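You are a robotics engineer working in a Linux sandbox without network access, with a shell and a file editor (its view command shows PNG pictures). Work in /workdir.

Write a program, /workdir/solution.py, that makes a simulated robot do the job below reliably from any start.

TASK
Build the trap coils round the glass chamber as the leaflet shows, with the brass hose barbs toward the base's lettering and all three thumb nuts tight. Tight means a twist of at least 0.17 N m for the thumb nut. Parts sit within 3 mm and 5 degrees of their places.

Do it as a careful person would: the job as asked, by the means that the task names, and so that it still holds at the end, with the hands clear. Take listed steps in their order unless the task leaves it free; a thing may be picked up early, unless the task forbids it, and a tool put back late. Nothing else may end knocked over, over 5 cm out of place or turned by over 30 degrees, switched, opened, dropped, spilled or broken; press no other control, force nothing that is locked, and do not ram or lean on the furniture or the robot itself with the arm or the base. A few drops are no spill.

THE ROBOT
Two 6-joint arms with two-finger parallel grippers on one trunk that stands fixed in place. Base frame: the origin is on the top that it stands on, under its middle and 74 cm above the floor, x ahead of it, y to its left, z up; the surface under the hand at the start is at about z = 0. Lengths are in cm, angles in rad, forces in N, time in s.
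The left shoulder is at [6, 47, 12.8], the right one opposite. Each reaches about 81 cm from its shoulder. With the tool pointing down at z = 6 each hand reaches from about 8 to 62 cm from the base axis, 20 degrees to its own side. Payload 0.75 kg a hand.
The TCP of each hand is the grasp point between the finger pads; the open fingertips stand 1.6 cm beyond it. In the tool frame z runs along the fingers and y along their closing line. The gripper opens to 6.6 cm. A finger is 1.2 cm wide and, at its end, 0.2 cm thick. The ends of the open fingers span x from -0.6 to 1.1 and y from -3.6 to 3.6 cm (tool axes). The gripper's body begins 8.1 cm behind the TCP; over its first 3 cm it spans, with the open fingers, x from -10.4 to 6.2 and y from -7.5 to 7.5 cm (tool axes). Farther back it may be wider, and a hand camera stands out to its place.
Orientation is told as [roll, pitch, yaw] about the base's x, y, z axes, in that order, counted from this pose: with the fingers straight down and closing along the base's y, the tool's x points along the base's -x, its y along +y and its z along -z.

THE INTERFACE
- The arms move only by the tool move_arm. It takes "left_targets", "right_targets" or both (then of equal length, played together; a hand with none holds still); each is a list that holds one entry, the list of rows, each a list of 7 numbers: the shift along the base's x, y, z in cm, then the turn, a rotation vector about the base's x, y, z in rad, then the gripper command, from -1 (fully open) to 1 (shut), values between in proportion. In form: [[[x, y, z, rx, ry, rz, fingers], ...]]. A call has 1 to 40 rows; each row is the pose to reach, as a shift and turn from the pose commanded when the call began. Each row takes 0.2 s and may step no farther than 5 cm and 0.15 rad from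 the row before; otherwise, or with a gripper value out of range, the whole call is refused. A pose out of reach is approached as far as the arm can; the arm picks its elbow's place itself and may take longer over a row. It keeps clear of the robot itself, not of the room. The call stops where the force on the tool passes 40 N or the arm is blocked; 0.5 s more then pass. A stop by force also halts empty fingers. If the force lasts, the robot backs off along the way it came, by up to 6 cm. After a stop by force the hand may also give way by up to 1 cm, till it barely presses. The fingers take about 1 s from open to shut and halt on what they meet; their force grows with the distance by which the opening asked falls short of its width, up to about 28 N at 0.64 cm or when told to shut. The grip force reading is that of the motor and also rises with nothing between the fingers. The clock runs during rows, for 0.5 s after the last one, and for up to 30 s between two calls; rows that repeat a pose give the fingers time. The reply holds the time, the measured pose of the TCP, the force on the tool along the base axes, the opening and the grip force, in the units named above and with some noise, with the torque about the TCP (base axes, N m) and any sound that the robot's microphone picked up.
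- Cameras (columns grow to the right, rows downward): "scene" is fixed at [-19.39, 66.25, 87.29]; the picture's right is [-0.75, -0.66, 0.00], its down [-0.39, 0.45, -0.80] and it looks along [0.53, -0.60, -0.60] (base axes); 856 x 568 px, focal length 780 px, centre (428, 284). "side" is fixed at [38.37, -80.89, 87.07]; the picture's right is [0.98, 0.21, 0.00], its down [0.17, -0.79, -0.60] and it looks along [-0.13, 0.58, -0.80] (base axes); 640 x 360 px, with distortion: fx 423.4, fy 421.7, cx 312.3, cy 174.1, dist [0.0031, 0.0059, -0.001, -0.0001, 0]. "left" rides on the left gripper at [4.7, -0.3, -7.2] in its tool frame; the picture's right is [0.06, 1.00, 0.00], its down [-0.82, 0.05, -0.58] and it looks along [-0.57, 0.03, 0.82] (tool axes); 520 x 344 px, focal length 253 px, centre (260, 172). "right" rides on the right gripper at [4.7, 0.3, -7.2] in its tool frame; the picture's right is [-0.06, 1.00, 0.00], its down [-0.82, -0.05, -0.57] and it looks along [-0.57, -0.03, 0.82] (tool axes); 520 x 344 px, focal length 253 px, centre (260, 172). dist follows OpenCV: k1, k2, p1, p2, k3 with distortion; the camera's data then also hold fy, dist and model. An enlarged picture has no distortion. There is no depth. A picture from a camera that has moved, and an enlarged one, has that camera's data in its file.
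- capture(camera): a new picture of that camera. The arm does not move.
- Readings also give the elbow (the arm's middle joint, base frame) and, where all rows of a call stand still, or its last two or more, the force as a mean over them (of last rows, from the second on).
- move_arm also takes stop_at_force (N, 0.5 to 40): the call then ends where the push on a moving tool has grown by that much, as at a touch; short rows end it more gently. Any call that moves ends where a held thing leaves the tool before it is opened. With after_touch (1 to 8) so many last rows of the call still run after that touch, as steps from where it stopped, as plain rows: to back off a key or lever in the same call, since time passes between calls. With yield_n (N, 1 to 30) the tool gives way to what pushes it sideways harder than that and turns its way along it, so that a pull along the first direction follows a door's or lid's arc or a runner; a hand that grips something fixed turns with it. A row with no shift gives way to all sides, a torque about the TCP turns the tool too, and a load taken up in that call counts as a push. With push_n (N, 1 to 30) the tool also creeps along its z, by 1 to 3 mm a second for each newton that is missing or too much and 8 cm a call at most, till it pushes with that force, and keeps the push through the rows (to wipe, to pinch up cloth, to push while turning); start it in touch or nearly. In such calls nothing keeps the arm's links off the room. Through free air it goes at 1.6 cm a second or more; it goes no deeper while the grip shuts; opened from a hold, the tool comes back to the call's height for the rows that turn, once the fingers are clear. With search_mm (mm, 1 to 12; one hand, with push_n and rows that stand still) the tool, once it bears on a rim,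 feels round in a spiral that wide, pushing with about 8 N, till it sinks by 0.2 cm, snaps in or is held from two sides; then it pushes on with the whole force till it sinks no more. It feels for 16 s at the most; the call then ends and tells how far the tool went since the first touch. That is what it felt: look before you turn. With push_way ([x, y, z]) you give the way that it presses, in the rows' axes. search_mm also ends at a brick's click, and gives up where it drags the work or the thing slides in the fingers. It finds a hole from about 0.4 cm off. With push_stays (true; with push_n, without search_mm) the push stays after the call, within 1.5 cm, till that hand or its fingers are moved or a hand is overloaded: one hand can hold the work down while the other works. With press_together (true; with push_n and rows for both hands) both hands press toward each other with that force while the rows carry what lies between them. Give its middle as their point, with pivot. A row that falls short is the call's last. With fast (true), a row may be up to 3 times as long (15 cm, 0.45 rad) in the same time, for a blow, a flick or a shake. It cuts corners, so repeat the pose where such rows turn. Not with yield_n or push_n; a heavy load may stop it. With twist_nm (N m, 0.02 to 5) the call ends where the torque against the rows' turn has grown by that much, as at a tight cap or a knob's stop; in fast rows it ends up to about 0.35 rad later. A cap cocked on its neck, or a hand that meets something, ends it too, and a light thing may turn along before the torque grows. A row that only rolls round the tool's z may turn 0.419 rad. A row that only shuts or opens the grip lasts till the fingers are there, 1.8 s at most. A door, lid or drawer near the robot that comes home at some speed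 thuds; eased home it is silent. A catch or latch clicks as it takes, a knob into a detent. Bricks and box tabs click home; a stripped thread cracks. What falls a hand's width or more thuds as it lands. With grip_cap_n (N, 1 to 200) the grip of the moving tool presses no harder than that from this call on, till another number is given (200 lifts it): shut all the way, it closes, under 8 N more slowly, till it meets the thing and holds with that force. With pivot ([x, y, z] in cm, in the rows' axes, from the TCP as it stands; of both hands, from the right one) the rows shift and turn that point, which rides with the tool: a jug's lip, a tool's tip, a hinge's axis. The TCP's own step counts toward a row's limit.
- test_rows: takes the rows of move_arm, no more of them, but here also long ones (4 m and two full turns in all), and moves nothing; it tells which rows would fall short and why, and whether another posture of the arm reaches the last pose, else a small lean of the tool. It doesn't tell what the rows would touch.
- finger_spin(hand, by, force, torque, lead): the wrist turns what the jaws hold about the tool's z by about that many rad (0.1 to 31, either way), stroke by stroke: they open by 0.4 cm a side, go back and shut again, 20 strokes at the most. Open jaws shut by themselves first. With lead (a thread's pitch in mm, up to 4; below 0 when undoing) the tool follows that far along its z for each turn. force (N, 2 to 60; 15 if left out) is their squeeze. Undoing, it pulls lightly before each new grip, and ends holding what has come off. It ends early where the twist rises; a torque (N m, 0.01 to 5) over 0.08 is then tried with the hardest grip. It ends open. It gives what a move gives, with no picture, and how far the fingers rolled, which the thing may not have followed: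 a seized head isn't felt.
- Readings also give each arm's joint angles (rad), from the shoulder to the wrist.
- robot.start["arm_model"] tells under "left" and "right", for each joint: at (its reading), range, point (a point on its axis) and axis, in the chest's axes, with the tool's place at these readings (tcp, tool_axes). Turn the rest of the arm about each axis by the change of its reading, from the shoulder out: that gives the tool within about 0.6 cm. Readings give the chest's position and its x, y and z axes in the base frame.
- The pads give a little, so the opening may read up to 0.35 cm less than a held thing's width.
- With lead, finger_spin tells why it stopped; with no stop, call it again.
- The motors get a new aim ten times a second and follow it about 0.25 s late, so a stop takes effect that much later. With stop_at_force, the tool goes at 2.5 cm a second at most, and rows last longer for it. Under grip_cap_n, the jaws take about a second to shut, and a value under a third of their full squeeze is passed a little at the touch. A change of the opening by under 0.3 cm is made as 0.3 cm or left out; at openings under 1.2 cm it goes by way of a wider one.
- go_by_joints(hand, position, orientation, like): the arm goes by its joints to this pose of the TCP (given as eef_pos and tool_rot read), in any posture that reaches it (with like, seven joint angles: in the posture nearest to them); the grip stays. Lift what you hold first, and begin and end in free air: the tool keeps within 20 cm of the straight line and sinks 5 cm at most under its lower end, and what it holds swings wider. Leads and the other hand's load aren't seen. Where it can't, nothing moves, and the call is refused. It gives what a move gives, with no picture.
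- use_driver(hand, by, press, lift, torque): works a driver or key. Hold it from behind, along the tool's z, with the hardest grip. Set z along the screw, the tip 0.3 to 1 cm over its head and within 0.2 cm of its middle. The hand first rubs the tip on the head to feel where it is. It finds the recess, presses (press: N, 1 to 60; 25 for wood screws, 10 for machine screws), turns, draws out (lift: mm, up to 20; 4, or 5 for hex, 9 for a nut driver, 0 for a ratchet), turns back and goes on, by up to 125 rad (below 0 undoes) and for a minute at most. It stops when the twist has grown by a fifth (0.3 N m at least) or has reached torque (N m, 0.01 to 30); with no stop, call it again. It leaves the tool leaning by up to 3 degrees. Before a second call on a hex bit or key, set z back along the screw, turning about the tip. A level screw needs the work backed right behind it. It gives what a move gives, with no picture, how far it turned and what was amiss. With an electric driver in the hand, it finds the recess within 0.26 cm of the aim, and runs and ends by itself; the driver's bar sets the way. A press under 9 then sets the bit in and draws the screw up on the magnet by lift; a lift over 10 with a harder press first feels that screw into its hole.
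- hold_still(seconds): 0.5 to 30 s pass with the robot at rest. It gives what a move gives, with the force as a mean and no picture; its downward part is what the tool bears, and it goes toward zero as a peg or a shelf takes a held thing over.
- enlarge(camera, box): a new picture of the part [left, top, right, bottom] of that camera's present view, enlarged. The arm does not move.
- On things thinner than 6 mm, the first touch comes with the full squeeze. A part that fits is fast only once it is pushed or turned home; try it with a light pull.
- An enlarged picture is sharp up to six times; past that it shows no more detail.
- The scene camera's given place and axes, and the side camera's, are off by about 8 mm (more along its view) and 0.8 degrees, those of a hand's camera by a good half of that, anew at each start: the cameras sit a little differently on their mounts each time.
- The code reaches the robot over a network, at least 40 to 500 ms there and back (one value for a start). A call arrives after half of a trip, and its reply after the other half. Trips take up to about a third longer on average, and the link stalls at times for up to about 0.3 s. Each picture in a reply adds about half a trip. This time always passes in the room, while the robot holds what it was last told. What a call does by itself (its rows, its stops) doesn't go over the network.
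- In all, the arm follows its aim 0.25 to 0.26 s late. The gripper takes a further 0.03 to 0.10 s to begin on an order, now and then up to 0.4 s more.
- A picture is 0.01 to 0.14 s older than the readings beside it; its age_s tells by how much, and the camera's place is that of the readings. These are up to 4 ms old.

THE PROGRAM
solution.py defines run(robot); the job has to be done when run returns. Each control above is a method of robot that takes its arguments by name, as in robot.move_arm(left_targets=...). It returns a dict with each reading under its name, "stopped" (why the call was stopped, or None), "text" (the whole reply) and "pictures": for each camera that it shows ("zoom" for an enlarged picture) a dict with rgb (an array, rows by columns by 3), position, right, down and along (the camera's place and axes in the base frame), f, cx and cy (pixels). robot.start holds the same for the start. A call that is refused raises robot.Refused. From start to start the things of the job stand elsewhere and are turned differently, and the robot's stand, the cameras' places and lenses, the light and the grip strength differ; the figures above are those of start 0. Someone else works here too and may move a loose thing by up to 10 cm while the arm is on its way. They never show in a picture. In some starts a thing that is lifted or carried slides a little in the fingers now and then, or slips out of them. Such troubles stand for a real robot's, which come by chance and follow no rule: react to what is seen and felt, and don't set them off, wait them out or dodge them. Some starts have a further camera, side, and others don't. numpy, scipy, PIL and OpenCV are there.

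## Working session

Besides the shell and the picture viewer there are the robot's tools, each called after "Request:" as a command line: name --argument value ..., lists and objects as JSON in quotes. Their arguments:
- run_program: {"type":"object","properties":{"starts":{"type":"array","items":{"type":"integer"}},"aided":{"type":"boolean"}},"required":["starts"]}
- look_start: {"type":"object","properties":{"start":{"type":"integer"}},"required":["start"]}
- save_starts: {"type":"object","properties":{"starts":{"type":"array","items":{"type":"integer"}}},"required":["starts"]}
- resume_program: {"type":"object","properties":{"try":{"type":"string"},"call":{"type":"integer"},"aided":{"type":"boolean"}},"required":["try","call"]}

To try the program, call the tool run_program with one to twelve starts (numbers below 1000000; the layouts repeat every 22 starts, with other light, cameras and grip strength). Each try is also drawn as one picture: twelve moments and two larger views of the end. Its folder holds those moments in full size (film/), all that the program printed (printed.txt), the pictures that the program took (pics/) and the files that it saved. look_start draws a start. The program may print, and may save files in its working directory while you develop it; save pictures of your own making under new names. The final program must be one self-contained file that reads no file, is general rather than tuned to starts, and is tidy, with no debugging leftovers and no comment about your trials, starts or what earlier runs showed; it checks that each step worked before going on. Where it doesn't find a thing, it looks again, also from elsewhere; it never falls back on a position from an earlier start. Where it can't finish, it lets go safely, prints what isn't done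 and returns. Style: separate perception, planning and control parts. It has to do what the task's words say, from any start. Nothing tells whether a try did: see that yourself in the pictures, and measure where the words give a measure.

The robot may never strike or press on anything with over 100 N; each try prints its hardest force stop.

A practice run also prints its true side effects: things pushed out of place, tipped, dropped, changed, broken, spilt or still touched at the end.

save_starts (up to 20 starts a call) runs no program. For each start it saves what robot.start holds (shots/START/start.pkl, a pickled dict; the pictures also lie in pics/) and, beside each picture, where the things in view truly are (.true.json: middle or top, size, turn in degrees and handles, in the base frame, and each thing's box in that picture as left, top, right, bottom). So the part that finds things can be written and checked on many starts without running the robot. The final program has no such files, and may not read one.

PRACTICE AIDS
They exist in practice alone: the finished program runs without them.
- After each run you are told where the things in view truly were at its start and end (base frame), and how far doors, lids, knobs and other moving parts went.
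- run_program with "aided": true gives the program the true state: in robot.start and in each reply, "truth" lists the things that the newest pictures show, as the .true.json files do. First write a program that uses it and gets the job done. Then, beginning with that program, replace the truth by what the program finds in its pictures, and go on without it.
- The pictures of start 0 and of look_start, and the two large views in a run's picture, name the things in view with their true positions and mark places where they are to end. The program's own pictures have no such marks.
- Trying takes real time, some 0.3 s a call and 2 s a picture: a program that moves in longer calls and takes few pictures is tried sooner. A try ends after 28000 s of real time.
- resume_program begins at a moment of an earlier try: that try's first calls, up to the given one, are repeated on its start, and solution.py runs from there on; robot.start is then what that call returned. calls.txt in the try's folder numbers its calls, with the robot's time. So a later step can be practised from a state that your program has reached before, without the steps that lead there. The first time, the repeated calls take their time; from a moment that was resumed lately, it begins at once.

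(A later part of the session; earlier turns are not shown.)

```bash
cd /workdir && cat src/e_plan*
```

```text
# ======================================================================================
# PLANNING
# ======================================================================================
class Seat:
    """A place in the stack. The part enters at the height entry and is let go so far above T."""

    def __init__(self, name, kind, T, entry=ROD_TOP, let_go=0.05):
        self.name, self.kind, self.T, self.entry, self.let_go = name, kind, T, entry, let_go

    def is_filled_by(self, fit):
        """Whether a fitted part sits here; a nut does so from where its thread begins."""
        shift = fit.T[:3, 3] - self.T[:3, 3]
        return (fit.support > LEAST_SUPPORT and np.hypot(*shift[:2]) < 0.25 and tilt_of(fit.T) < 4 * DEG
                and -0.25 < shift[2] < (0.85 if self.kind is NUT else 0.25))


def leaflet_steps():
    def on_rods(kind, height, **more):
        return [Seat(f"{kind.name} {k + 1}", kind, upright(x, y, height), **more) for k, (x, y, _) in enumerate(RODS)]

    return [Seat("lower cooling plate", PLATE, upright(0, 0, 1.0), let_go=0.95),     # the fingers stay above the socket
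            Seat("lower coil", COIL, upright(0, 0, 2.0), let_go=0.15),
            Seat("glass chamber", GLASS, upright(0, 0, 1.0), entry=SOCKET_TOP),
            *on_rods(SPACER, 3.8),
            Seat("upper coil", COIL, upright(0, 0, 7.4), let_go=0.15),
            Seat("upper cooling plate", PLATE, upright(0, 0, 9.2)),
            *on_rods(NUT, 10.2, let_go=0.5)]                                         # there the thread begins


class Grip:
    """A way to hold a part: the tool's pose in the part's frame, and what speaks against it."""

    def __init__(self, T, cost):
        self.T, self.cost = T, cost


def ring_grips(sectors, tip):
    """One finger inside the ring's wall and one outside, between two ears."""
    for sector, aside, side, lean in itertools.product(sectors, (0, -12, 12, -20, 20, -28, 28), (-90, 90), (0, -12, 12, -24, 24)):
        R = rot_z((sector + aside + side) * DEG) @ rot_y(lean * DEG) @ DOWNWARD
        tips = (RING_INNER + RING_OUTER) / 2 * heading((sector + aside) * DEG) + (tip + 0.3 * abs(lean) * DEG) * UP
        yield Grip(pose(R, tips - R @ (0.25, 0, 1.6)), (lean / 22) ** 2 + (aside / 45) ** 2)


def round_grips(tips, leans, middle=0.2):
    """The part between the pads, with the fingertips at one of these heights."""
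    for (rank, tip), lean in itertools.product(enumerate(tips), leans):
        R = rot_y(lean * DEG) @ DOWNWARD
        yield Grip(pose(R, (tip + 0.6 + 0.3 * abs(lean) * DEG) * UP - R @ (middle, 0, 1.0)), (lean / 26) ** 2 + 0.4 * rank)


def fallen_grips(quarters, along, depth, leans):
    """Grips on a part that is tipped over: so far along its axis, the fingers so much deeper than that."""
    for lean in leans:
        R, up = rot_y((lean - 90 * quarters) * DEG) @ DOWNWARD, np.array([np.sin(lean * DEG), 0, -np.cos(lean * DEG)])
        on_pads = np.array([0.3 - 0.55 * np.clip(lean / 20, -1, 1), 0, 1.6]) + depth * up
        yield Grip(pose(R, along * UP - R @ on_pads), (lean / 50) ** 2)


class Handling:
    """How a kind is taken: its grips, its width in them, the openings before and after, the squeeze.

    A fallen part is moved with a grip from above. A grip that leans far lets the hand swing it a
    quarter turn nearer to upright.
    """

    def __init__(self, grips, width, opening, release, force=200, fallen=()):
        self.width, self.opening, self.release, self.force = width, opening, release, force
        self.grips, self.swings = {0: sorted(grips, key=lambda grip: grip.cost)}, {}
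        for quarters, (along, depth) in enumerate(fallen, 1):
            self.grips[quarters] = list(fallen_grips(quarters, along, depth, (0, 15, -15, 30)))
            self.swings[quarters] = list(fallen_grips(quarters, along, depth, (40,)))


HANDLING = {
    PLATE: Handling(ring_grips((60, -60), 0.2), 1.9, 3.4, 2.7),
    COIL: Handling(ring_grips((60,), 0.4), 1.9, 3.4, 2.7),
    GLASS: Handling(round_grips((5.3,), (0, -10, 10, -20)), 2.0, 3.6, 2.8, force=12, fallen=[(5.3, 0.85)]),
    SPACER: Handling(round_grips((1.8, 2.4), (0, -12, 12, -24, 24, -35)), 1.3, 3.0, 2.4, fallen=[(2.3, 0.6)]),
    NUT: Handling(round_grips((0.3,), (0, -10, 10, -20, 20)), 2.4, 3.8, 3.3, fallen=[(0.95, 0.65), (0.85, 0.35)]),
}


def block_points(near, far, spacing):
    """Points on the near end and the sides of a block between two rectangles (x0, x1, y0, y1, z)."""
    points = []
    for k, (x0, x1, y0, y1, z) in enumerate(np.linspace(near, far, int((near[4] - far[4]) / spacing / 2) + 2)):
        xs, ys = (np.linspace(a, b, int((b - a) / spacing) + 2) for a, b in ((x0, x1), (y0, y1)))
        points += [(x, y, z) for x in xs for y in ys if k == 0 or x in (x0, x1) or y in (y0, y1)]
    return points


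def hand_points(opening, camera, spacing):
    """Points on the outside of the gripper, its camera and the wrist, in the tool's frame."""
    half, (x, y, z) = opening / 2, camera
    finger = np.array(block_points((-0.25, 0.85, half, half + 0.2, 1.6), (-1, 2, half, half + 2.45, -4), 0.7 * spacing)
                      + block_points((-1, 2, half, half + 4, -3.9), (-1.6, 2.2, half, half + 4, -7.8), 1.5 * spacing))
    body = (block_points((-3.3, 1.7, -7.5, 7.5, -7.86), (-3.3, 1.7, -7.5, 7.5, -11), spacing)
            + block_points((-10.4, -3.3, -3.5, 3.5, -8.5), (-10.4, -3.3, -3.5, 3.5, -14), 1.3 * spacing)
            + block_points((1.7, 5.6, -0.6, 0.6, -7.6), (1.7, 6.2, -0.6, 0.6, -11), spacing)
            + block_points((x - 0.6, x + 0.7, y - 0.7, y + 0.7, z + 0.5), (x - 0.6, x + 1.4, y - 0.8, y + 0.8, z - 1.5), spacing)
            + block_points((-5, 6.2, -5, 5, -11), (-4, 4, -4, 4, -24), 2.5))
    return np.vstack([finger, finger * [1, -1, 1], body])


class Room:
    """Tells how far points are from the known things, and from whatever else the survey left solid."""

    FAR = 4.0

    def __init__(self, survey, loose, placed):
        self.loose, self.placed = loose, placed
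        self.grid, heights = survey.heights()
        heights[(np.abs(self.grid).max(axis=2) < BASE_HALF + 2.5) & (heights < 21)] = 0
        explained = np.abs(self.grid).max(axis=2) < BASE_HALF + 5
        for part in loose:
            apart, top = np.linalg.norm(self.grid - part.middle * [1, 1, 0], axis=2) - part.radius, part.kind.heights(part.T)[1]
            heights[(apart < 1.5 + 0.7 * top) & (heights < top + 6)] = 0
            explained |= apart < 3.5 + top
        patches = cv2.connectedComponents((heights > 0).astype(np.uint8))[1]
        heights[~np.isin(patches, patches[~explained])] = 0         # what the known things hid from view
        solid = np.arange(survey.CEILING + 10) + 0.5 < heights[..., None]
        self.field = np.where(solid, 0.5 - distance_transform_edt(solid), distance_transform_edt(~solid) - 0.5)

    def to_known(self, points, without=None):
        gaps = np.minimum(points[:, 2] + 0.2, self.FAR)             # the fingertips may come close to the mat
        things = [(part.kind.shape, part.T, part.kind.radius + part.kind.height / 2, part.kind.height / 2)
                  for part in self.loose + self.placed if part is not without]
        for shape, T, radius, middle in things + [(BASE, np.eye(4), 11.5, 5.0)]:
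            near = np.sum((points - apply(T, middle * UP)) ** 2, axis=1) < (radius + self.FAR) ** 2
            if near.any():
                gaps[near] = np.minimum(gaps[near], shape.distance(apply(inverse(T), points[near])))
        return gaps

    def to_unknown(self, points):
        return map_coordinates(self.field, (points - self.grid[0, 0] - 0.5 * UP).T, order=1, mode="nearest")


class Plan:
    """A part is taken at the pose start with a grip, and let go at the pose end."""

    def __init__(self, part, grip, start, end, cost):
        self.part, self.grip, self.start, self.end, self.cost = part, grip, start, end, cost


def cheapest(plans):
    return min(filter(None, plans), key=lambda plan: plan.cost, default=None)


class Planner:
    """Chooses grips, ways and viewpoints for one arm. Without a room it keeps above everything."""

    LOOK_FROM = 7.0                         # a part is looked at from so far above its grip
    HIGH = 33.0                             # nothing on the table reaches up to the TCP at this height

    def __init__(self, calibration, room=None):
        self.calibration, self.room = calibration, room
        self.arm = calibration.arm.standing(calibration.stand)
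        self.shoulder = apply(self.arm.stand, self.arm.shoulder) * [1, 1, 0]

    def outside(self, opening, spacing=0.7):
        return hand_points(opening, self.calibration.mount[:3, 3], spacing)

    # ---- grips
    def crowding(self, T, points, without=None):
        """A cost for how near the hand at T comes to other things; infinite if it would touch."""
        placed = apply(T, points)
        wanted = np.interp(-points[:, 2], (-1.6, 0, 8), (0.25, 0.6, 0.9))
        known = np.min(self.room.to_known(placed, without) / wanted)
        unknown = np.min(self.room.to_unknown(placed))
        if known < 0.1 or unknown < -3:
            return np.inf
        return 3 * max(1 - known, 0) ** 2 + 0.15 * max(2 - known, 0) + 0.2 * max(2 - unknown, 0) ** 2

    def awkwardness(self, T, rise):
        """A cost for the arm's posture at T and so far above it; infinite if out of reach."""
        cost = 0.0
        for height in (0, rise):
            q = self.arm.joints(shifted(T, height * UP))
            if q is None or abs(q[5]) > 2.75:
                return np.inf
            cost += 0.02 * abs(q[5]) + 1.5 * max(0.55 - q[2], 0) + 0.3 * max(abs(q[3]) - 0.4, 0)
        return cost + 3 * abs(T[2, 1])

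    def best_pose(self, poses, grip, rise, points, without):
        best, lowest = None, np.inf
        for T in poses:
            cost = self.awkwardness(T @ grip.T, rise)
            if cost < lowest:
                cost += self.crowding(T @ grip.T, points, without)
            if cost < lowest:
                best, lowest = T, cost
        return best, lowest

    def transfer(self, part, grips, ends, rise):
        """The best plan to bring the part to one of the poses ends, coming down by rise; or None."""
        handling, best = HANDLING[part.kind], None
        opened, released = self.outside(handling.opening), self.outside(handling.release)
        for grip in grips:
            if best and grip.cost > best.cost:
                break
            start, taking = self.best_pose(part.like_poses(), grip, self.LOOK_FROM, opened, part)
            end, leaving = self.best_pose(ends if taking < np.inf else [], grip, rise, released, part)
            if grip.cost + taking + leaving < (best.cost if best else np.inf):
                best = Plan(part, grip, start, end, grip.cost + taking + leaving)
        return best

    def to_seat(self, part, seat):
        end = shifted(seat.T, seat.let_go * UP)
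        ends = [end @ turn for turn in part.kind.turns]
        return self.transfer(part, HANDLING[part.kind].grips[0], ends, seat.entry + 1.5 - end[2, 3])

    def to_easy_spot(self, part, other):
        """A plan to set the part down, lying as it does, where the other planner's arm takes it easily."""
        return self.transfer(part, HANDLING[part.kind].grips[part.quarters], self.easy_spots(part, part.quarters, other), 3.0)

    def toward_upright(self, part):
        """A plan to set a fallen part down a quarter turn nearer to upright."""
        return self.transfer(part, HANDLING[part.kind].swings[part.quarters], self.easy_spots(part, part.quarters - 1, self), 3.0)

    def easy_spots(self, part, quarters, other):
        """Poses for setting the part down on bare mat, within easy reach of this arm and the other."""
        grid, kind = self.room.grid, part.kind
        points = grid.reshape(-1, 3)
        strain = sum(np.maximum(np.abs(np.linalg.norm(points - planner.shoulder, axis=1) - 39) - 11, 0) for planner in (self, other))
        gaps = np.minimum(self.room.to_unknown(points + 0.5 * UP), np.abs(points).max(axis=1) - BASE_HALF - 1)
        for neighbour in self.room.loose:
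            if neighbour is not part:
                gaps = np.minimum(gaps, np.linalg.norm(points - neighbour.middle, axis=1) - neighbour.radius)
        gaps -= part.radius
        worth = np.where((gaps > 1.2) & (strain < 14), np.minimum(gaps, 8) - 0.35 * strain, -99).reshape(grid.shape[:2])
        spots = [upright(*grid[index][:2], 0, yaw) @ kind.resting(quarters) for index in peaks(worth, 3, 4)
                 for yaw in np.arange(0, 360, 30) * DEG if worth[index] > -99]
        if quarters == 1:                           # it has to lie the right way round for the swing that follows
            opened = other.outside(HANDLING[kind].opening, 1.5)
            spots = [T for T in spots if other.best_pose([T], HANDLING[kind].swings[1][0], self.LOOK_FROM, opened, part)[1] < 1.2]
        return spots

    def put_away(self, part, held, other):
        """A pose on the mat for a part that is held at this pose in the tool's frame; or None."""
        points = self.outside(HANDLING[part.kind].release)
        return self.best_pose(self.easy_spots(part, part.quarters, other), Grip(inverse(held), 0), 3.0, points, part)[0]

    def over_nut(self, T, roll, middle):
        """The upright tool round a nut at T, with the wrist at this roll and the nut at x = middle."""
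        over = pose(DOWNWARD, T[:3, 3] + 1.9 * UP)
        return over @ upright(0, 0, 0, roll - self.arm.joints(over, strict=False)[5]) @ upright(-middle, 0)

    def distance_to(self, part):
        return np.linalg.norm(part.middle - self.shoulder)

    # ---- ways
    def drawn_in(self, T, radius=np.inf):
        """Joint angles for T, or for the nearest pose toward the shoulder that is within reach and radius."""
        outward = T[:3, 3] * [1, 1, 0] - self.shoulder
        distance = np.linalg.norm(outward)
        way = 1.0 if distance < 30 else -1.0
        for change in min(radius - distance, 0) + way * np.arange(0, 30, 1.0):
            q = self.arm.joints(shifted(T, change * unit(outward)), margin=0.03)
            if q is not None:
                return q
        return None

    def ascent(self, q, lowest, radius, points):
        """Waypoints from q straight up till the lowest of the points is at that height, then inward."""
        T, path = self.arm.tool(q), [q]
        rise = max(lowest - apply(T, points)[:, 2].min(), 0)
        steps = [self.drawn_in(shifted(T, height * UP)) for height in np.linspace(0, rise, int(rise / 2) + 2)[1:]] if rise else []
        for step in steps + ([self.drawn_in(shifted(T, rise * UP), radius)] if radius < np.inf else []):
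            if step is not None:
                path.append(np.r_[step[:5], path[-1][5] + wrap(step[5] - path[-1][5])])
        return path

    def route(self, start, goal, points, without=None):
        """Joint waypoints from start to goal that keep the points (tool frame) best clear of everything."""
        best, lowest = None, np.inf
        for level, radius in itertools.product((9.5, 14.5, 21, 30.5) if self.room else (30.5,), (np.inf, 46, 38, 30)):
            corners = self.ascent(start, level, radius, points) + self.ascent(goal, level, radius, points)[::-1]
            path = [q for a, b in zip(corners, corners[1:]) for q in np.linspace(a, b, int(np.abs(b - a).max() / 0.08) + 2)[1:]]
            tools = np.array([self.arm.tool(q) for q in [start] + path])
            steps = np.linalg.norm(np.diff(tools[:, :3, 3], axis=0), axis=1)
            cost = 0.02 * steps.sum()
            if self.room and cost < lowest:
                swept = np.concatenate([apply(T, points) for T in tools[1:]])
                known, unknown = (gaps.reshape(len(path), -1).min(axis=1)
                                  for gaps in (self.room.to_known(swept, without), self.room.to_unknown(swept)))
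                cost += (steps + 0.3) @ (np.maximum(2.5 - known, 0) ** 2 + 0.3 * np.maximum(3 - unknown, 0) ** 2)
            if cost < lowest:
                best, lowest = path, cost
        return best

    def resting(self):
        return self.arm.joints(self.arm.stand @ pose(DOWNWARD, self.arm.shoulder * [1, 1, 0] + (24, 0, self.HIGH)))

    # ---- viewpoints
    def over(self, kind, T):
        """A pose from which the camera looks down on a part at the pose T, a little from the arm's side."""
        top = np.r_[apply(T, kind.middle)[:2], kind.heights(T)[1]]
        R = rot_z(np.arctan2(*(top - self.shoulder)[1::-1])) @ DOWNWARD
        distance = max(16, ROD_TOP + 12 - top[2]) if np.abs(top[:2]).max() < BASE_HALF + 8 else 17
        return pose(R, top + distance * (UP + 0.27 * R[:, 0]) - R @ self.calibration.mount[:3, 3])

    def sweep(self, twist=0.0):
        """High poses from which the camera sees all of the table that the arm works on."""
        inward = -np.sign(self.arm.shoulder[1])
        for radius, waist, lean, roll in ((30, 5, 0, 0), (18, 0, 6, 0), (18, 65, 6, 0), (30, 80, 0, 0), (28, 65, -6, 150),
                                          (38, 45, 0, 90), (30, 45, 0, 0), (44, 72, -9, 0), (44, 55, -14, 0), (38, 62, 0, -90),
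                                          (44, 30, -9, 0), (44, 0, -9, 0), (38, -12, 0, 90), (36, 15, 0, -90)):
            waist = inward * (waist * DEG + twist)
            R = rot_z(waist) @ rot_y(lean * DEG) @ rot_z(inward * roll * DEG) @ DOWNWARD
            T = pose(R, self.arm.shoulder * [1, 1, 0] + radius * heading(waist) + self.HIGH * UP)
            q = self.arm.joints(self.arm.stand @ T)
            if q is not None:
                yield q

    def base_viewpoints(self):
        """Joint angles from which the camera has the base in the free part of its picture, and its distances."""
        found, points, free_view = [], self.outside(6.6, 2.0), unit([-0.36, 0, 0.93])
        for slant, side, distance, spin in itertools.product((8, 22, 38, 50), range(0, 360, 45), (25, 33, 44, 52), range(0, 360, 45)):
            back, R = rot_z(side * DEG) @ rot_y(slant * DEG) @ UP, rot_z(spin * DEG) @ DOWNWARD
            R = rot_between(R @ free_view, -back) @ R
            T = pose(R, 3 * UP + distance * back - R @ self.calibration.mount[:3, 3])
            q = self.arm.joints(T)
            if q is not None and R[2, 2] < -0.72:
                placed = apply(T, points)
                if placed[:, 2].min() > 30 or self.room and placed[:, 2].min() > 15 and self.room.to_unknown(placed).min() > 4:
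                    found.append((q, distance))
        return found

    def most_telling(self, viewpoints, q):
        """Of these viewpoints, the index of the one that would teach the calibration most."""
        gains = []
        for there, distance in viewpoints:
            slopes, noise = self.calibration.slopes(there), spread(0.004 * DEG * distance, 0.0014 * distance)
            gain = np.linalg.slogdet(np.eye(6) + np.linalg.solve(noise, slopes @ self.calibration.covariance @ slopes.T))[1]
            gains.append(gain - 0.25 * np.abs(there - q).max())
        return int(np.argmax(gains))
```

```bash
cd /workdir && cat src/f_hand* src/h_task*
```

```text
# ======================================================================================
# CONTROL
# ======================================================================================
class Trouble(Exception):
    """Something did not go as it should; the step may be tried again."""


class Stopped(Trouble):
    """A move ended early: on a force, on a twist, or because the held part was lost."""


class Lag:
    """Learns, with a Kalman filter, by how much the soft joints trail their aim.

    The state holds the error of the commanded pose as the program reckons it (turn in tool axes,
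    shift), each joint's friction, four terms for the arm's weight and a slow drift of each joint.
    """

    FRICTION = np.array([4.6, 10.5, 7.6, 3.1, 4.2, 3.8]) * 1e-3
    WEIGHT = np.array([-13.5, -11.8, -10.6, -2.9]) * 1e-3
    SCATTER = spread(0.001, 0.05)

    def __init__(self, arm):
        self.arm = arm
        self.state = np.r_[np.zeros(6), self.FRICTION, self.WEIGHT, np.zeros(6)]
        self.covariance = np.diag(np.r_[np.zeros(6), 0.3 * self.FRICTION, 0.3 * self.WEIGHT, np.zeros(6)] ** 2)
        self.doubt_command(0.012, 0.4)

    def doubt_command(self, turn, shift):
        self.covariance[:6], self.covariance[:, :6] = 0, 0
        self.covariance[:6, :6] = spread(turn, shift)

    def doubt_load(self):
        self.covariance[16:, 16:] += np.diag(np.array([0, 3, 3, 1, 1, 0]) ** 2 * 1e-6)

    @staticmethod
    def terms(q, way):
        weight = np.zeros((6, 4))
        weight[[1, 1, 2, 4], range(4)] = np.sin([q[1], q[1] + q[2], q[1] + q[2], q[1] + q[2] + q[4]])
        return np.hstack([np.diag(way), weight, np.eye(6)])

    def lead(self, q, way=np.zeros(6)):
        """What to add to the aim so that joints that turn this way (+1, 0, -1) arrive at q."""
        return self.terms(q, way) @ self.state[6:]

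    def learn(self, aim, before, after, way):
        """Takes in one move through free air; returns the correction of the commanded pose."""
        self.state[16:] *= 0.93
        self.covariance[16:] *= 0.93
        self.covariance[:, 16:] *= 0.93
        self.covariance[16:, 16:] += np.eye(6) * 0.0007 ** 2
        by_pose = np.linalg.inv(self.arm.slopes(after))
        by_pose[:, :3] = by_pose[:, :3] @ self.arm.tool(after)[:3, :3]
        H = np.hstack([-by_pose, self.terms(after, way)])
        surprise = aim - after - H @ self.state
        telling = (np.abs(way) == 1) & (((after - before) * way > 7e-4) | (surprise * way > 0))
        if telling.any():
            noise = (by_pose @ self.SCATTER @ by_pose.T + np.eye(6) * 0.002 ** 2)[np.ix_(telling, telling)]
            H, surprise = H[telling], surprise[telling]
            weight = np.linalg.inv(H @ self.covariance @ H.T + noise)
            gain = self.covariance @ H.T @ weight / max(1.0, surprise @ weight @ surprise / 14)
            self.state = self.state + gain @ surprise
            self.covariance = self.covariance - gain @ H @ self.covariance
        correction, self.state[:6] = self.state[:6].copy(), 0
        return correction


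class Hand:
    """Moves one arm in the kit's frame and works its gripper and its camera."""

    FULL_OPENING = 6.6

    def __init__(self, robot, side, stand):
        self.robot, self.side = robot, side
        self.nominal = Arm(robot.start, side)
        self.calibration = Calibration(self.nominal, robot.start, stand)
        self.lag, self.fingers = Lag(self.nominal), -1.0
        self.resume(robot.start)

    # ---- readings
    def take(self, reply):
        self.reply = reply
        self.read = self.nominal.joints(self.nominal.read_pose(reply), strict=False)
        self.width = float(reply[self.side + "_gripper_width"])

    def resume(self, reply):
        """Takes a reply after which the commanded pose is known only roughly."""
        self.take(reply)
        self.command = self.nominal.tool(self.read + self.lag.lead(self.read))
        self.lag.doubt_command(0.012, 0.4)

    @property
    def arm(self):
        return self.nominal.standing(self.calibration.stand)

    @property
    def q(self):
        return self.read + self.calibration.offsets

    @property
    def tool(self):
        return self.arm.tool(self.q)

    def view(self, picture):
        self.read = self.calibration.read_joints(picture)
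        view = View(picture)
        view.read, view.fingers = self.read, finger_shape(self.width)
        return self.place_view(view)

    def place_view(self, view):
        """Sets a view's camera, and the fingers before it, where the calibration now has them."""
        view.camera = self.calibration.camera(view.read)
        view.blockers = [(view.fingers, self.arm.tool(view.read + self.calibration.offsets), 0.1)]
        return view

    def look(self):
        return self.view(self.robot.capture(camera=self.side)["pictures"][self.side])

    def look_closer(self, whole, points, most=5.0):
        """An enlarged view that just holds these points."""
        box = framing(whole, points, most)
        return self.view(self.robot.enlarge(camera=self.side, box=box)["pictures"]["zoom"])

    # ---- moves
    def send(self, poses, row_turn=0.14, **options):
        """Commands these poses of the tool (in the robot's frame), in as many calls as that takes."""
        poses = within_row_limits(self.command, poses, row_turn)
        for first in range(0, len(poses), 40):
            rows = [[float(v) for v in np.r_[T[:3, 3] - self.command[:3, 3],
                                             log_rot(T[:3, :3] @ self.command[:3, :3].T), self.fingers]]
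                    for T in poses[first:first + 40]]
            self.take(self.robot.move_arm(**{self.side + "_targets": [rows]}, **options))
            self.command = poses[first + len(rows) - 1]
            if self.reply["stopped"]:
                self.command = self.nominal.tool(self.read)
                self.lag.doubt_command(0.01, 0.4)
                raise Stopped(self.reply["stopped"])

    def drive(self, reads, ways, free):
        """Takes the joints through these readings against their friction, then lets them rest."""
        before = self.read
        aims = [read + self.lag.lead(read, way) for read, way in zip(reads, ways)]
        self.send([self.nominal.tool(aim) for aim in aims + [aims[-1], reads[-1] + self.lag.lead(reads[-1])]])
        if free:
            correction = self.lag.learn(aims[-1], before, self.read, ways[-1])
            self.command = shifted(self.command @ pose(exp_rot(correction[:3])), correction[3:])

    def follow(self, path, speed=14.0, free=True):
        """Runs along joint waypoints, easing in and out; speed is in cm/s."""
        path = np.array([self.q] + list(path))
        tools = [self.arm.tool(q) for q in path]
        steps = [difference(a, b) for a, b in zip(tools, tools[1:])]
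        rows = np.cumsum([0] + [max(np.linalg.norm(s[3:]) / (0.2 * speed), np.linalg.norm(s[:3]) / 0.12, 1e-6)
                                for s in steps])
        ramp = [0.12, 0.3, 0.6] if rows[-1] > 2.1 else [0.3] if rows[-1] > 0.7 else []
        marks = np.cumsum(ramp + [1.0] * max(int(np.ceil(rows[-1] - 2 * sum(ramp))), 1) + ramp[::-1])
        qs = np.array([np.interp(marks * rows[-1] / marks[-1], rows, column) for column in path.T]).T
        ways = [np.zeros(6)]
        for move in np.diff(np.vstack([self.q, qs]), axis=0):
            ways.append(np.clip(ways[-1] + move / 0.003, -1, 1))
        self.drive(qs - self.calibration.offsets, [np.trunc(way) for way in ways[1:]], free)

    def straight(self, T, speed=8.0, free=True):
        self.follow([self.arm.joints(step, strict=False) for step in between(self.tool, T, 8)], speed, free)

    def miss(self, T, focus, tolerance):
        """The tool's turn and the focus point's shift still to go to T, in units of the tolerance."""
        now = self.tool
        return np.r_[log_rot(T[:3, :3] @ now[:3, :3].T), apply(T, focus) - apply(now, focus)] / tolerance

    def nudge(self, T, focus, tolerance, free=True):
        """One small step toward T, made with as few joints as will do."""
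        slopes = self.arm.slopes(self.q)
        slopes[3:] += np.cross(slopes[:3].T, self.tool[:3, :3] @ focus).T
        step = fewest_joints(slopes / tolerance[:, None], self.miss(T, focus, tolerance))
        if np.abs(step).max() > 0.06:
            return self.straight(T, 4.0, free)
        count = int(np.ceil(np.abs(step).max() / 0.008))
        self.drive([self.read + step * (k + 1) / count for k in range(count)], [np.sign(step)] * count, free)

    def settle(self, T, focus, tolerance, tries=14):
        """Nudges the tool till it is at T; focus is the point that matters, in the tool's frame."""
        for attempt in range(tries + 1):
            miss = self.miss(T, focus, tolerance)
            if max(np.hypot(*miss[:2]), abs(miss[2]), np.hypot(*miss[3:5]), abs(miss[5])) < 1 + attempt / 20:
                return True
            if attempt < tries:
                self.nudge(T, focus, tolerance)
        return False

    def roll(self, angle, step=0.34, **options):
        """Turns the wrist alone; positive is clockwise as seen from behind the tool."""
        count = int(np.ceil(abs(angle) / step)) or 1
        turns = [self.command @ upright(0, 0, 0, angle * (k + 1) / count) for k in range(count)]
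        self.send(turns + turns[-1:] * 2, row_turn=0.35, **options)

    @property
    def twist(self):
        """The torque against a clockwise roll, the wrist's own friction included."""
        return -float(np.array(self.reply[self.side + "_moment"]) @ self.nominal.tool(self.read)[:3, 2])

    def open_to(self, width):
        self.fingers = float(np.clip(1 - 2 * width / self.FULL_OPENING, -1, 1))
        self.send([self.command] * 3)
        self.lag.doubt_load()

    def shut(self, force):
        self.fingers = 1.0
        self.send([self.command] * 6, grip_cap_n=force)
        self.lag.doubt_load()


def limits(tilt, yaw, aside, height):
    """A tolerance for settling: degrees of tilt and of yaw, cm sideways and in height."""
    return np.array([tilt * DEG, tilt * DEG, yaw * DEG, aside, aside, height])


def within_row_limits(start, poses, row_turn):
    rows = []
    for T in poses:
        step = difference(start, T)
        rows += between(start, T, int(max(np.linalg.norm(step[:3]) / row_turn, np.linalg.norm(step[3:]) / 4.5)) + 1)
        start = T
    return rows


def fewest_joints(slopes, error):
    """A joint step that removes the error, moving as few joints as it can: each adds scatter."""
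    best, lowest = None, np.inf
    scatter = np.sum((slopes * 0.0012) ** 2, axis=0) + 0.03
    for chosen in itertools.product((False, True), repeat=6):
        chosen = np.array(chosen)
        if chosen.any():
            step = np.zeros(6)
            step[chosen] = np.linalg.lstsq(slopes[:, chosen], error, rcond=1e-3)[0]
            cost = np.sum((slopes @ step - error) ** 2) + 0.4 * scatter[chosen].sum()
            if cost < lowest:
                best, lowest = step, cost
    return best


def framing(view, points, most):
    """A box of the view's own proportions round these points, enlarged by most at the most."""
    pixels = np.clip(view.project(points) + 0.5, 0, view.size)
    low, high = pixels.min(axis=0), pixels.max(axis=0)
    half = view.size / 2 * np.clip(np.max((high - low) / view.size), 1 / most, 1)
    middle = np.clip((low + high) / 2, half, view.size - half)
    return [float(v) for v in np.r_[middle - half, middle + half]]


# ======================================================================================
# THE TASK
# ======================================================================================
def locate_robot(robot):
    """The pose of the robot's frame in the frame of the kit's base."""
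    for picture in pictures_of_the_table(robot):
        base = find_base(View(picture))
        if base is not None:
            return inverse(base)
    raise Trouble("the kit's base is nowhere to be seen")


def pictures_of_the_table(robot):
    """The fixed cameras' pictures and then, only if they are asked for, the hands' from all round."""
    for camera in ("scene", "side"):
        if camera in robot.start["pictures"]:
            yield robot.start["pictures"][camera]
    for side in ("right", "left"):
        worker = Worker(robot, side, np.eye(4))
        first = worker.hand.q
        for q in list(worker.planner.sweep()):
            worker.travel(q)
            picture = robot.capture(camera=side)["pictures"][side]
            worker.travel(first)
            yield picture


class Build:
    """Works through the leaflet. The arm nearer to the base builds; the other hands it far parts."""

    TRIES = 9
    AWKWARD = 3.0                           # a plan that costs more is worth a change of grip or of hands

    def __init__(self, robot, steps):
        stand = locate_robot(robot)
        workers = [Worker(robot, side, stand) for side in ("right", "left")]
        self.main, self.helper = sorted(workers, key=lambda worker: np.linalg.norm(worker.planner.shoulder))
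        self.steps, self.placed, self.loose, self.room = steps, [], [], None
        self.misses = []                    # places at which a close look did not find what the survey had

    # ---- knowing the table
    def get_to_know(self, worker):
        """Looks round from above, then calibrates the arm from as near the base as is safe."""
        worker.look_round()
        for sights in (2, 7):
            worker.calibrate(sights)
            if worker is self.main:
                self.find_parts()
            self.map_room()

    def find_parts(self, maybe_fallen=()):
        parts = Survey(self.main.placed_views()).parts(maybe_fallen)
        for part in parts:
            part.support -= 0.15 * sum(np.linalg.norm(part.middle - place) < 2 for place in self.misses)
        self.loose = sorted(parts, key=lambda part: -part.support)

    def map_room(self):
        survey = Survey(self.main.placed_views() + self.helper.placed_views())
        self.room = self.main.room = self.helper.room = Room(survey, self.loose, self.placed)

    def wanted(self, kind):
        return sum(seat.kind is kind for seat in self.steps) - sum(part.kind is kind for part in self.placed)

    def candidates(self, kind):
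        """Of the loose parts of a kind that are still wanted, those that are nearest to upright."""
        parts = [part for part in self.loose if part.kind is kind][:self.wanted(kind)]
        if not parts:
            raise Trouble(f"no {kind.name} is to be seen on the table")
        return [part for part in parts if part.quarters == min(other.quarters for other in parts)]

    # ---- one step of the leaflet
    def plan_for(self, kind, planning):
        """The best of the main arm's plans for a part of this kind, which is first moved if that helps."""
        plan = cheapest(map(planning, self.candidates(kind)))
        if plan is None or plan.cost > self.AWKWARD:
            self.relay(kind, plan.cost - 1.0 if plan else np.inf)
            plan = cheapest(map(planning, self.candidates(kind)))
        if plan is None:
            raise Trouble(f"there is no free way to take a {kind.name}")
        return plan

    def relay(self, kind, to_beat):
        """Sets a part down where it is easier to take, if that can be done for less than to_beat."""
        parts, workers = self.candidates(kind), [self.main]
        if any(self.helper.planner.distance_to(part) < self.main.planner.distance_to(part) for part in parts):
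            workers.append(self.helper)
            if not self.helper.hand.calibration.sights:
                self.main.park()
                self.get_to_know(self.helper)
                self.helper.park()
        doers = {worker.planner.to_easy_spot(part, self.main.planner): worker for worker in workers for part in parts}
        plan = cheapest(doers)
        if plan is None or plan.cost > to_beat:
            return
        if doers[plan] is self.helper:
            self.main.park()
        doers[plan].move(plan)
        if doers[plan] is self.helper:
            self.helper.park()

    def fill(self, seat):
        for _ in range(self.candidates(seat.kind)[0].quarters):
            self.main.move(self.plan_for(seat.kind, self.main.planner.toward_upright))
        plan = self.plan_for(seat.kind, lambda part: self.main.planner.to_seat(part, seat))
        self.main.take(plan)
        self.main.stack(seat, plan.end)

    def recover(self, seat, attempt):
        """Frees the hands and looks at everything afresh; tells whether the seat is filled after all."""
        for worker in (self.helper, self.main):
            worker.back_off(self.main.planner)
        if self.main.finds_filled(seat):
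            return True
        self.main.look_round(twist=(0, 8, -8)[attempt % 3] * DEG)
        self.find_parts(maybe_fallen=[kind for kind in (GLASS, SPACER, NUT) if self.wanted(kind)])
        self.map_room()
        return False

    def do_step(self, seat):
        troubled = False
        for attempt in range(self.TRIES):
            try:
                if not (troubled and self.recover(seat, attempt - 1)):
                    self.fill(seat)
                return
            except Trouble as trouble:
                print(f"{seat.name}: {trouble}")
                troubled = not isinstance(trouble, Misjudged)
                if isinstance(trouble, Missing):
                    self.misses.append(trouble.place)
        raise Trouble(f"the {seat.name} could not be placed")

    def insist(self, action, seat):
        """Does something to a nut on its rod, beginning again from above after a trouble."""
        for _ in range(3):
            try:
                return action(seat)
            except Trouble as trouble:
                print(f"{seat.name}: {trouble}")
                self.main.back_off(self.main.planner)
        raise Trouble(f"{seat.name} could not be turned home")

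    def carry_out(self, still_to_do):
        self.get_to_know(self.main)
        for seat in self.steps:
            self.do_step(seat)
            if seat.kind is NUT:
                self.insist(self.main.run_down, seat)
            self.placed.append(Part(seat.kind, seat.T))
            still_to_do.remove(f"place the {seat.name}")
        for seat in self.steps:
            if seat.kind is NUT:
                nut = self.placed.pop(-3)
                twist = self.insist(self.main.tighten, seat)
                self.placed.append(nut)
                print(f"{seat.name}: twist {twist:.2f} N m")
                if twist >= TIGHT:
                    still_to_do.remove(f"tighten {seat.name}")

    def clear_hands(self):
        for worker in (self.helper, self.main):
            for _ in range(3):
                try:
                    worker.back_off(self.main.planner)
                    break
                except Trouble as trouble:
                    print(f"clearing the {worker.hand.side} hand: {trouble}")


def run(robot):
    steps = leaflet_steps()
    still_to_do = ([f"place the {seat.name}" for seat in steps]
                   + [f"tighten {seat.name}" for seat in steps if seat.kind is NUT])
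    build = None
    try:
        build = Build(robot, steps)
        build.carry_out(still_to_do)
    except (Trouble, robot.Refused) as trouble:
        print(f"Stopping: {trouble}")
    if build:
        build.clear_hands()
    print("Not done: " + "; ".join(still_to_do) if still_to_do else "The stack is built and its three nuts are tight.")
```

```bash
cd /workdir && cat src/g_worker*; cat dev/exp_inj.py dev/fall.py dev/rv.py
```

```text
FINGERTIPS = np.array([0.0, 0.0, 1.0])      # in the tool's frame
STROKE = 2.85                               # the wrist rolls so far to either side
TIGHT = 0.17                                # N m


def lowest_tip(tool):
    return apply(tool, [(-0.25, 0, 1.6), (0.85, 0, 1.6)])[:, 2].min()


class Missing(Trouble):
    def __init__(self, part):
        super().__init__(f"the {part.kind.name} is not where it was seen")
        self.place = part.middle


class Misjudged(Trouble):
    """A close look has put right what was known of a part; the rest of the table is as it was."""


class Worker:
    """One arm's skills: to look round, to take a part, to set it down, to stack it, to turn a nut."""

    def __init__(self, robot, side, stand):
        self.hand = Hand(robot, side, stand)
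        self.room, self.views = None, []
        self.part, self.held = None, None           # the part in the fingers and its pose in the tool's frame

    @property
    def planner(self):
        return Planner(self.hand.calibration, self.room)

    # ---- getting about
    def travel(self, q):
        planner = self.planner
        points = planner.outside(self.hand.width, 2.0)
        if self.part:
            points = np.vstack([points, apply(self.held, self.part.kind.shape.points[::4])])
        self.hand.follow(planner.route(self.hand.q, q, points, self.part), 12.0 if self.part else 18.0)

    def travel_to(self, T):
        q = self.hand.arm.joints(T, margin=0.0)
        if q is None:
            raise Trouble("the place is out of reach")
        self.travel(q)

    def rise(self, height, speed=5.0, free=True):
        self.hand.follow(self.planner.ascent(self.hand.q, self.hand.tool[2, 3] + height, np.inf, np.zeros((1, 3)))[1:], speed, free)

    def park(self):
        self.travel(self.planner.resting())

    # ---- looking
    def look_round(self, twist=0.0):
        self.hand.open_to(Hand.FULL_OPENING)
        self.views = []
        for q in list(self.planner.sweep(twist)):
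            self.travel(q)
            self.views.append(self.hand.look())

    def calibrate(self, count):
        """Looks at the base from so many sides to learn where the hand and its camera truly are."""
        hand, viewpoints = self.hand, self.planner.base_viewpoints()
        for _ in range(count + 4):
            if count == 0 or not viewpoints:
                break
            self.travel(viewpoints.pop(self.planner.most_telling(viewpoints, hand.q))[0])
            whole = hand.look()
            close = hand.look_closer(whole, 1.15 * BASE.points)
            close.blockers = whole.blockers = whole.blockers + self.stacked_blockers()
            fit = sight_base([whole, close], hand.calibration.doubt(whole.read))
            self.views.append(whole)
            if fit.support > 0.6 and fit.count > 250:
                hand.calibration.add(whole.read, inverse(whole.camera) @ fit.T, 4 * fit.covariance)
                count -= 1
        if count > 1:
            raise Trouble(f"the {hand.side} hand's camera does not make out the base")

    def placed_views(self):
        for view in self.views:
            self.hand.place_view(view)
        return self.views

    def closer(self, whole, kind, T):
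        """An enlargement round a part, and with it the whole view unless the hand has crept on since."""
        around = apply(T, kind.middle + 1.25 * (kind.shape.points - kind.middle))
        close = self.hand.look_closer(whole, around, 2.2 if kind is NUT else 3.0)
        close.blockers = whole.blockers
        return [whole, close] if np.linalg.norm(difference(whole.camera, close.camera)[3:]) < 0.025 else [close]

    def stacked_blockers(self):
        return [(part.kind.shape, part.T, -0.03) for part in (self.room.placed if self.room else []) if part.kind is not GLASS]

    def stack_in_the_way(self, view):
        view.blockers += [(BASE, np.eye(4), -0.03)] + self.stacked_blockers()
        return view

    def locate(self, part, T, reach):
        """The pose, turned like T, of a part that should rest on the table near T."""
        kind, whole = part.kind, self.stack_in_the_way(self.hand.look())
        near = on_table(kind, find_near(kind, whole, T, reach).T)
        views = self.closer(whole, kind, near)
        fit = fit_resting(kind, views, near, 0.25)
        if fit.support < LEAST_SUPPORT:
            raise Missing(part)
        flipped = other_way_up(views, fit) if kind is NUT and quarters_of(T) != 1 else None
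        if flipped:
            part.T = on_table(kind, flipped.T)
            raise Misjudged(f"the {kind.name} lies the other way up")
        return on_table(kind, fit.T if kind.ring else turned_like(fit.T, T))

    def look_at_held(self):
        """Measures how the part sits in the fingers; returns the view."""
        kind, whole = self.part.kind, self.stack_in_the_way(self.hand.look())
        T = self.hand.tool @ self.held
        fit = fit_held(kind, self.closer(whole, kind, T), T, self.hand.tool)
        if fit.support < LEAST_SUPPORT or not self.holding():
            raise Trouble(f"the {kind.name} does not sit in the fingers as it should")
        self.held = inverse(self.hand.tool) @ fit.T
        return whole

    def look_at_stacked(self, kind, T, lifts=(0, 0.4, 0.9)):
        whole = self.stack_in_the_way(self.hand.look())
        return fit_stacked(kind, self.closer(whole, kind, T), T, lifts)

    def base_as_seen(self, view):
        """The base's pose as a view past the held part shows it: the calibration's last small error."""
        view.blockers = [entry for entry in view.blockers if entry[0] is not BASE] + [(self.part.kind.shape, self.hand.tool @ self.held, 0.1)]
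        fit = sight_base([view], self.hand.calibration.doubt(view.read) / 4)
        return fit.T if fit.support > 0.6 and fit.count > 60 else np.eye(4)

    # ---- taking and letting go
    def holding(self):
        return bool(self.part) and -0.3 < self.hand.width - HANDLING[self.part.kind].width < 0.25

    def take(self, plan):
        hand, part, kind, grip = self.hand, plan.part, plan.part.kind, plan.grip.T
        hand.open_to(HANDLING[kind].opening)
        self.travel_to(shifted(plan.start @ grip, Planner.LOOK_FROM * UP))
        T = self.locate(part, plan.start, 1.5)
        above = kind.heights(T)[1] + 0.8 - lowest_tip(T @ grip)
        hand.straight(shifted(T @ grip, above * UP))
        hand.settle(shifted(T @ grip, above * UP), FINGERTIPS, limits(1, 1.5, 0.12, 0.3))
        part.T = T = self.locate(part, T, 0.6)
        self.close_on(part, T, grip)
        self.rise(4.0)
        self.look_at_held()
        self.room.loose.remove(part)

    def close_on(self, part, T, grip):
        hand = self.hand
        hand.straight(shifted(T @ grip, 0.15 * UP), 4.0)
        hand.settle(T @ grip, FINGERTIPS, limits(0.8, 1.2, 0.08, 0.08), tries=8)
        self.part, self.held = part, inverse(hand.tool) @ T
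        hand.shut(HANDLING[part.kind].force)
        if not self.holding():
            raise Trouble(f"the fingers closed to {hand.width:.1f} cm, which is not the {part.kind.name}'s width")

    def let_go(self):
        """Opens the fingers a little and draws them off the part."""
        kind = self.part.kind
        depth = kind.heights(self.hand.tool @ self.held)[1] - lowest_tip(self.hand.tool)
        self.hand.open_to(HANDLING[kind].release)
        self.part = None
        self.rise(max(depth, 0) + 3.0, 4.0)

    def level(self, T):
        """The pose T for the held part; a round part keeps the turn that it has in the fingers."""
        return T if self.part.kind.ring else turned_like(T, self.hand.tool @ self.held)

    def set_down(self, end):
        """Sets the held part on the mat."""
        hand, part = self.hand, self.part
        self.travel_to(shifted(end, 2.0 * UP) @ inverse(self.held))
        with contextlib.suppress(Trouble):          # a part that is not made out has to be put down all the same
            self.look_at_held()
        end = self.level(end)
        hand.settle(shifted(end, 0.5 * UP) @ inverse(self.held), self.held[:3, 3], limits(1, 3, 0.3, 0.15))
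        hand.nudge(shifted(end, -0.1 * UP) @ inverse(self.held), self.held[:3, 3], limits(2, 3, 0.15, 0.1), free=False)
        part.T = on_table(part.kind, hand.tool @ self.held)
        self.let_go()
        self.room.loose.append(part)
        self.confirm(part)

    def confirm(self, part):
        self.travel_to(self.planner.over(part.kind, part.T))
        part.T = self.locate(part, part.T, 1.5)

    def move(self, plan):
        self.take(plan)
        self.set_down(plan.end)

    def back_off(self, other):
        """Gets clear after a trouble: sets down what is still held, and goes to rest."""
        hand = self.hand
        if self.holding():
            if np.abs((hand.tool @ self.held)[:2, 3]).max() < BASE_HALF:
                self.rise(max(ROD_TOP + 1.5 - (hand.tool @ self.held)[2, 3], 1.0), 3.0, free=False)
            if self.part in self.room.loose:
                self.room.loose.remove(self.part)
            end = self.planner.put_away(self.part, self.held, other)
            if end is not None:
                self.set_down(end)
        if hand.fingers > 0.9 and hand.width > 0.2:
            hand.open_to(hand.width + 0.9)
        self.part = None
        if hand.tool[2, 3] < Planner.HIGH - 4:
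            self.rise(3.0, 4.0, free=False)
        if np.abs(hand.q - self.planner.resting()).max() > 0.1 and self.views:
            self.park()

    # ---- stacking
    def enter(self, seat, end):
        """Starts the held part onto its rods or into the socket; returns end as it is now seen."""
        hand = self.hand
        clear = max([seat.entry] + [part.T[2, 3] + part.kind.height for part in self.room.placed]) + 1.4
        self.travel_to(at_height(end, clear) @ inverse(self.held))
        for aside in ((0, 0), (0, 0), (0.08, 0), (-0.04, 0.07), (-0.04, -0.07)):
            seen = self.level(self.base_as_seen(self.look_at_held()) @ end)
            hover = shifted(at_height(seen, seat.entry + 0.35), (*aside, 0))
            hand.settle(hover @ inverse(self.held), self.held[:3, 3], limits(0.6, 0.4 if seat.kind.ring else 3, 0.05, 0.15))
            for depth in (0.8, 0.8):
                hand.nudge(at_height(hover, seat.entry - depth) @ inverse(self.held), self.held[:3, 3], limits(3, 1, 0.06, 0.1), free=False)
                if (hand.tool @ self.held)[2, 3] < seat.entry - 0.45:
                    break
            self.look_at_held()
            entered = hand.tool @ self.held
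            if entered[2, 3] < seat.entry - 0.4 and tilt_of(entered) < 4 * DEG:
                return seen
            self.rise(seat.entry + 0.9 - entered[2, 3], 3.0, free=False)
        raise Trouble(f"the {seat.kind.name} does not go in")

    def lower(self, end):
        """Slides the held part down to end, in short steps so that a jam is felt early."""
        hand, jams = self.hand, 0
        while jams < 3:
            height = (hand.tool @ self.held)[2, 3]
            if height < end[2, 3] + 0.2:
                return
            goal = at_height(end, max(height - 2.5, end[2, 3]))
            hand.straight(goal @ inverse(self.held), 4.0, free=False)
            jams += (hand.tool @ self.held)[2, 3] > goal[2, 3] + 0.2

    def stack(self, seat, end):
        self.lower(self.enter(seat, end))
        self.let_go()
        fit = self.look_at_stacked(seat.kind, shifted(end, -seat.let_go * UP))
        if not seat.is_filled_by(fit):
            raise Trouble(f"the {seat.kind.name} has not come to rest in its place")

    def finds_filled(self, seat):
        self.hand.open_to(Hand.FULL_OPENING)
        self.travel_to(self.planner.over(seat.kind, seat.T))
        return seat.is_filled_by(self.look_at_stacked(seat.kind, seat.T))

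    # ---- turning nuts
    def reach_round_nut(self, seat, height, roll, middle):
        """Puts the open fingers round a nut on its rod, with the wrist at this roll; returns the nut's height."""
        hand = self.hand
        goal = self.planner.over_nut(at_height(seat.T, height), roll, middle)
        if np.linalg.norm(hand.tool[:3, 3] - goal[:3, 3]) > 1.0:
            hand.open_to(HANDLING[NUT].release)
            self.travel_to(shifted(goal, 2.5 * UP))
            hand.settle(shifted(goal, 1.8 * UP), FINGERTIPS, limits(1, 5, 0.12, 0.3))
        else:
            hand.roll(roll - hand.q[5])
        fit = self.look_at_stacked(NUT, at_height(seat.T, height), (0, -0.3, 0.3))
        if fit.support < LEAST_SUPPORT:
            raise Trouble("there is no thumb nut on the rod")
        hand.settle(self.planner.over_nut(fit.T, roll, middle), FINGERTIPS, limits(0.8, 5, 0.06, 0.08), tries=8)
        return fit.T[2, 3]

    def run_down(self, seat):
        """Spins a nut down its thread till it meets the plate; the last strokes are slow and firmly gripped."""
        hand, heights = self.hand, [seat.T[2, 3] + seat.let_go]
        for _ in range(14):
            heights.append(self.reach_round_nut(seat, heights[-1], -STROKE, 0.0))
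            near = heights[-1] < seat.T[2, 3] + 0.2
            hand.shut(200 if near else 10)
            try:
                hand.roll(2 * STROKE, 0.15 if near else 0.34, twist_nm=0.11)
                met = len(heights) > 3 and heights[-1] > heights[-3] - 0.04
            except Stopped:
                met = True
            hand.open_to(HANDLING[NUT].release)
            if met and near:
                return self.rise(4.0)
        raise Trouble("the thumb nut does not run down its thread")

    def tighten(self, seat):
        """Turns a seated nut with the hardest grip till it is well past tight; returns the twist reached."""
        hand, best = self.hand, 0.0
        for _ in range(4):
            self.reach_round_nut(seat, seat.T[2, 3], -1.0, 0.1)
            friction = np.mean([self.turn_a_little() for _ in range(6)][1:])
            self.reach_round_nut(seat, seat.T[2, 3], hand.q[5], 0.25)
            hand.shut(200)
            twists = [0.0, 0.0]
            for _ in range(13):                     # the fingers' hold comes and goes as they slip over the knurl
                twists = sorted(twists + [self.turn_a_little() - friction])
                if twists[-2] > TIGHT + 0.1 or abs(apply(inverse(hand.tool), seat.T[:3, 3])[0] - 0.25) > 0.35:
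                    break
            hand.open_to(HANDLING[NUT].release)
            best = max(best, np.mean(twists[-2:]))
            if best > TIGHT + 0.04:
                break
        self.rise(4.0)
        return best

    def turn_a_little(self):
        self.hand.roll(0.085)
        return self.hand.twist
_inj={GLASS:[(30,0.5)],SPACER:[(15,1),(0,7)],NUT:[(25,5),(35,4),(25,7)]}
def _inject(old,self,seat,end):
    if _inj.get(seat.kind):
        tilt,h=_inj[seat.kind].pop(0); self.rise(h)
        if tilt:
            T=min((self.hand.tool@pose(rot_y(s*tilt*DEG)) for s in(1,-1)),key=lambda T:self.planner.awkwardness(T,0)); self.hand.straight(T)
        self.hand.open_to(5); self.rise(3)
        r=self.hand.robot.capture(camera='scene'); P('TRUTH',[(t['name'][:6],apply(self.hand.calibration.stand,t['centre']).round(1),t['tilt']) for t in r.get('truth',[]) if t['tilt']])
        raise Trouble('injected drop')
    return old(self,seat,end)
_wrap(Worker,'stack',_inject)
def _notight(old,self,seat): return 0.
_wrap(Worker,'tighten',_notight); _wrap(Worker,'run_down',_notight)
exec(open('/workdir/dev/rv.py').read())
from multiprocessing import Pool
NAMES={'cooling plate':PLATE,'magnet coil':COIL,'glass trap chamber':GLASS,'spacer':SPACER,'thumb nut':NUT}
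def one(name):
    r=Run(name); tr=None
    if os.path.exists(r.dir+'/drop.pkl'): tr,t0,t1=pickle.load(open(r.dir+'/drop.pkl','rb')); vs=r.between(t0+1,t1+1)
    elif ':' in sys.argv[1]: a=sys.argv[1].split(':'); vs=r.between(float(a[1]),float(a[2]))
    else: vs=r.survey()[:14]
    t=time.process_time(); ps=Survey(vs).parts((SPACER,NUT,GLASS)); o=f'{name[4:]} {len(vs)} {time.process_time()-t:.0f}s '
    for p in ps:
        if tilt_of(p.T)>DEG or not p.kind.ring: o+=f'{p.kind.name[:3]}{p.support:.2f}'+(f'/{tilt_of(p.T)/DEG:.0f}{apply(inverse(r.cal.stand),p.middle).round(1)}' if tilt_of(p.T)>DEG else '')+' '
    if tr: o+='\n    true '+str([(t['name'][:3],t['centre'],t['tilt']) for t in tr if t['tilt']])
    return o+f' rings {sum(p.kind.ring for p in ps)}'
for x in Pool(2).map(one,[d.split('/')[-1] for p in sys.argv[1:] for d in sorted(glob.glob(f'/workdir/runs/{p.split(":")[0]}*'))]): print(x)
# replay helpers: views of an earlier run from its pictures
exec(open('/workdir/dev/geo.py').read())
import json,os,re
def pic(f):
    d=json.load(open(f[:-4]+'.json')); d['rgb']=cv2.imread(f)[...,::-1]; return d
class Run:
    def __init__(s,name,side='right'):
        s.dir=f'/workdir/runs/{name}'; s.n=int(name.split('start')[1]); S=pickle.load(open(s.dir+'/state.pkl','rb'))
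        s.start=S['start'] if 'start' in S else pickle.load(open(f'/workdir/shots/{s.n}/start.pkl','rb'))
        s.arm=Arm(s.start,side); s.cal=Calibration(s.arm,s.start,S['stand']); s.cal.values=S['values'][side=='left']
        s.files=sorted(glob.glob(s.dir+'/pics/*.png'),key=lambda f:int(os.path.basename(f).split('_')[0]))
        s.files=[f for f in s.files if not os.path.basename(f).startswith('000')]
        s.no=[int(l.split()[0]) for l in open(s.dir+'/calls.txt') if 'capture' in l or 'enlarge' in l]
        s.time={int(l.split()[0]):float(l.split()[1]) for l in open(s.dir+'/calls.txt') if l.split()[0].isdigit()}; s.time[0]=0
        s.log=open(s.dir+'/out.txt').read().split('\n')
    def view(s,f,width=6.6):
        p=pic(f); v=View(p); v.read=s.cal.read_joints(p); v.camera=s.cal.camera(v.read); v.tool=s.cal.stand@s.arm.tool(v.read+s.cal.offsets)
        v.blockers=[(finger_shape(width),v.tool,.1)]; v.file=f; return v
    def between(s,t0,t1,kind='right',width=6.6): return [s.view(f,width) for f,n in zip(s.files,s.no) if n and t0<=s.time[n]<=t1 and f.endswith(kind+'.png')]
    def pair(s,t,width):
        k=[i for i,(f,n) in enumerate(zip(s.files,s.no)) if f.endswith('zoom.png') and s.time[n]>=t-.5][0]
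        return [s.view(s.files[k-1],width),s.view(s.files[k],width)]
    def survey(s):
        t=[float(l[1:].split(']')[0]) for l in s.log if ' MAP' in l][1]; return s.between(0,t+.6)
```

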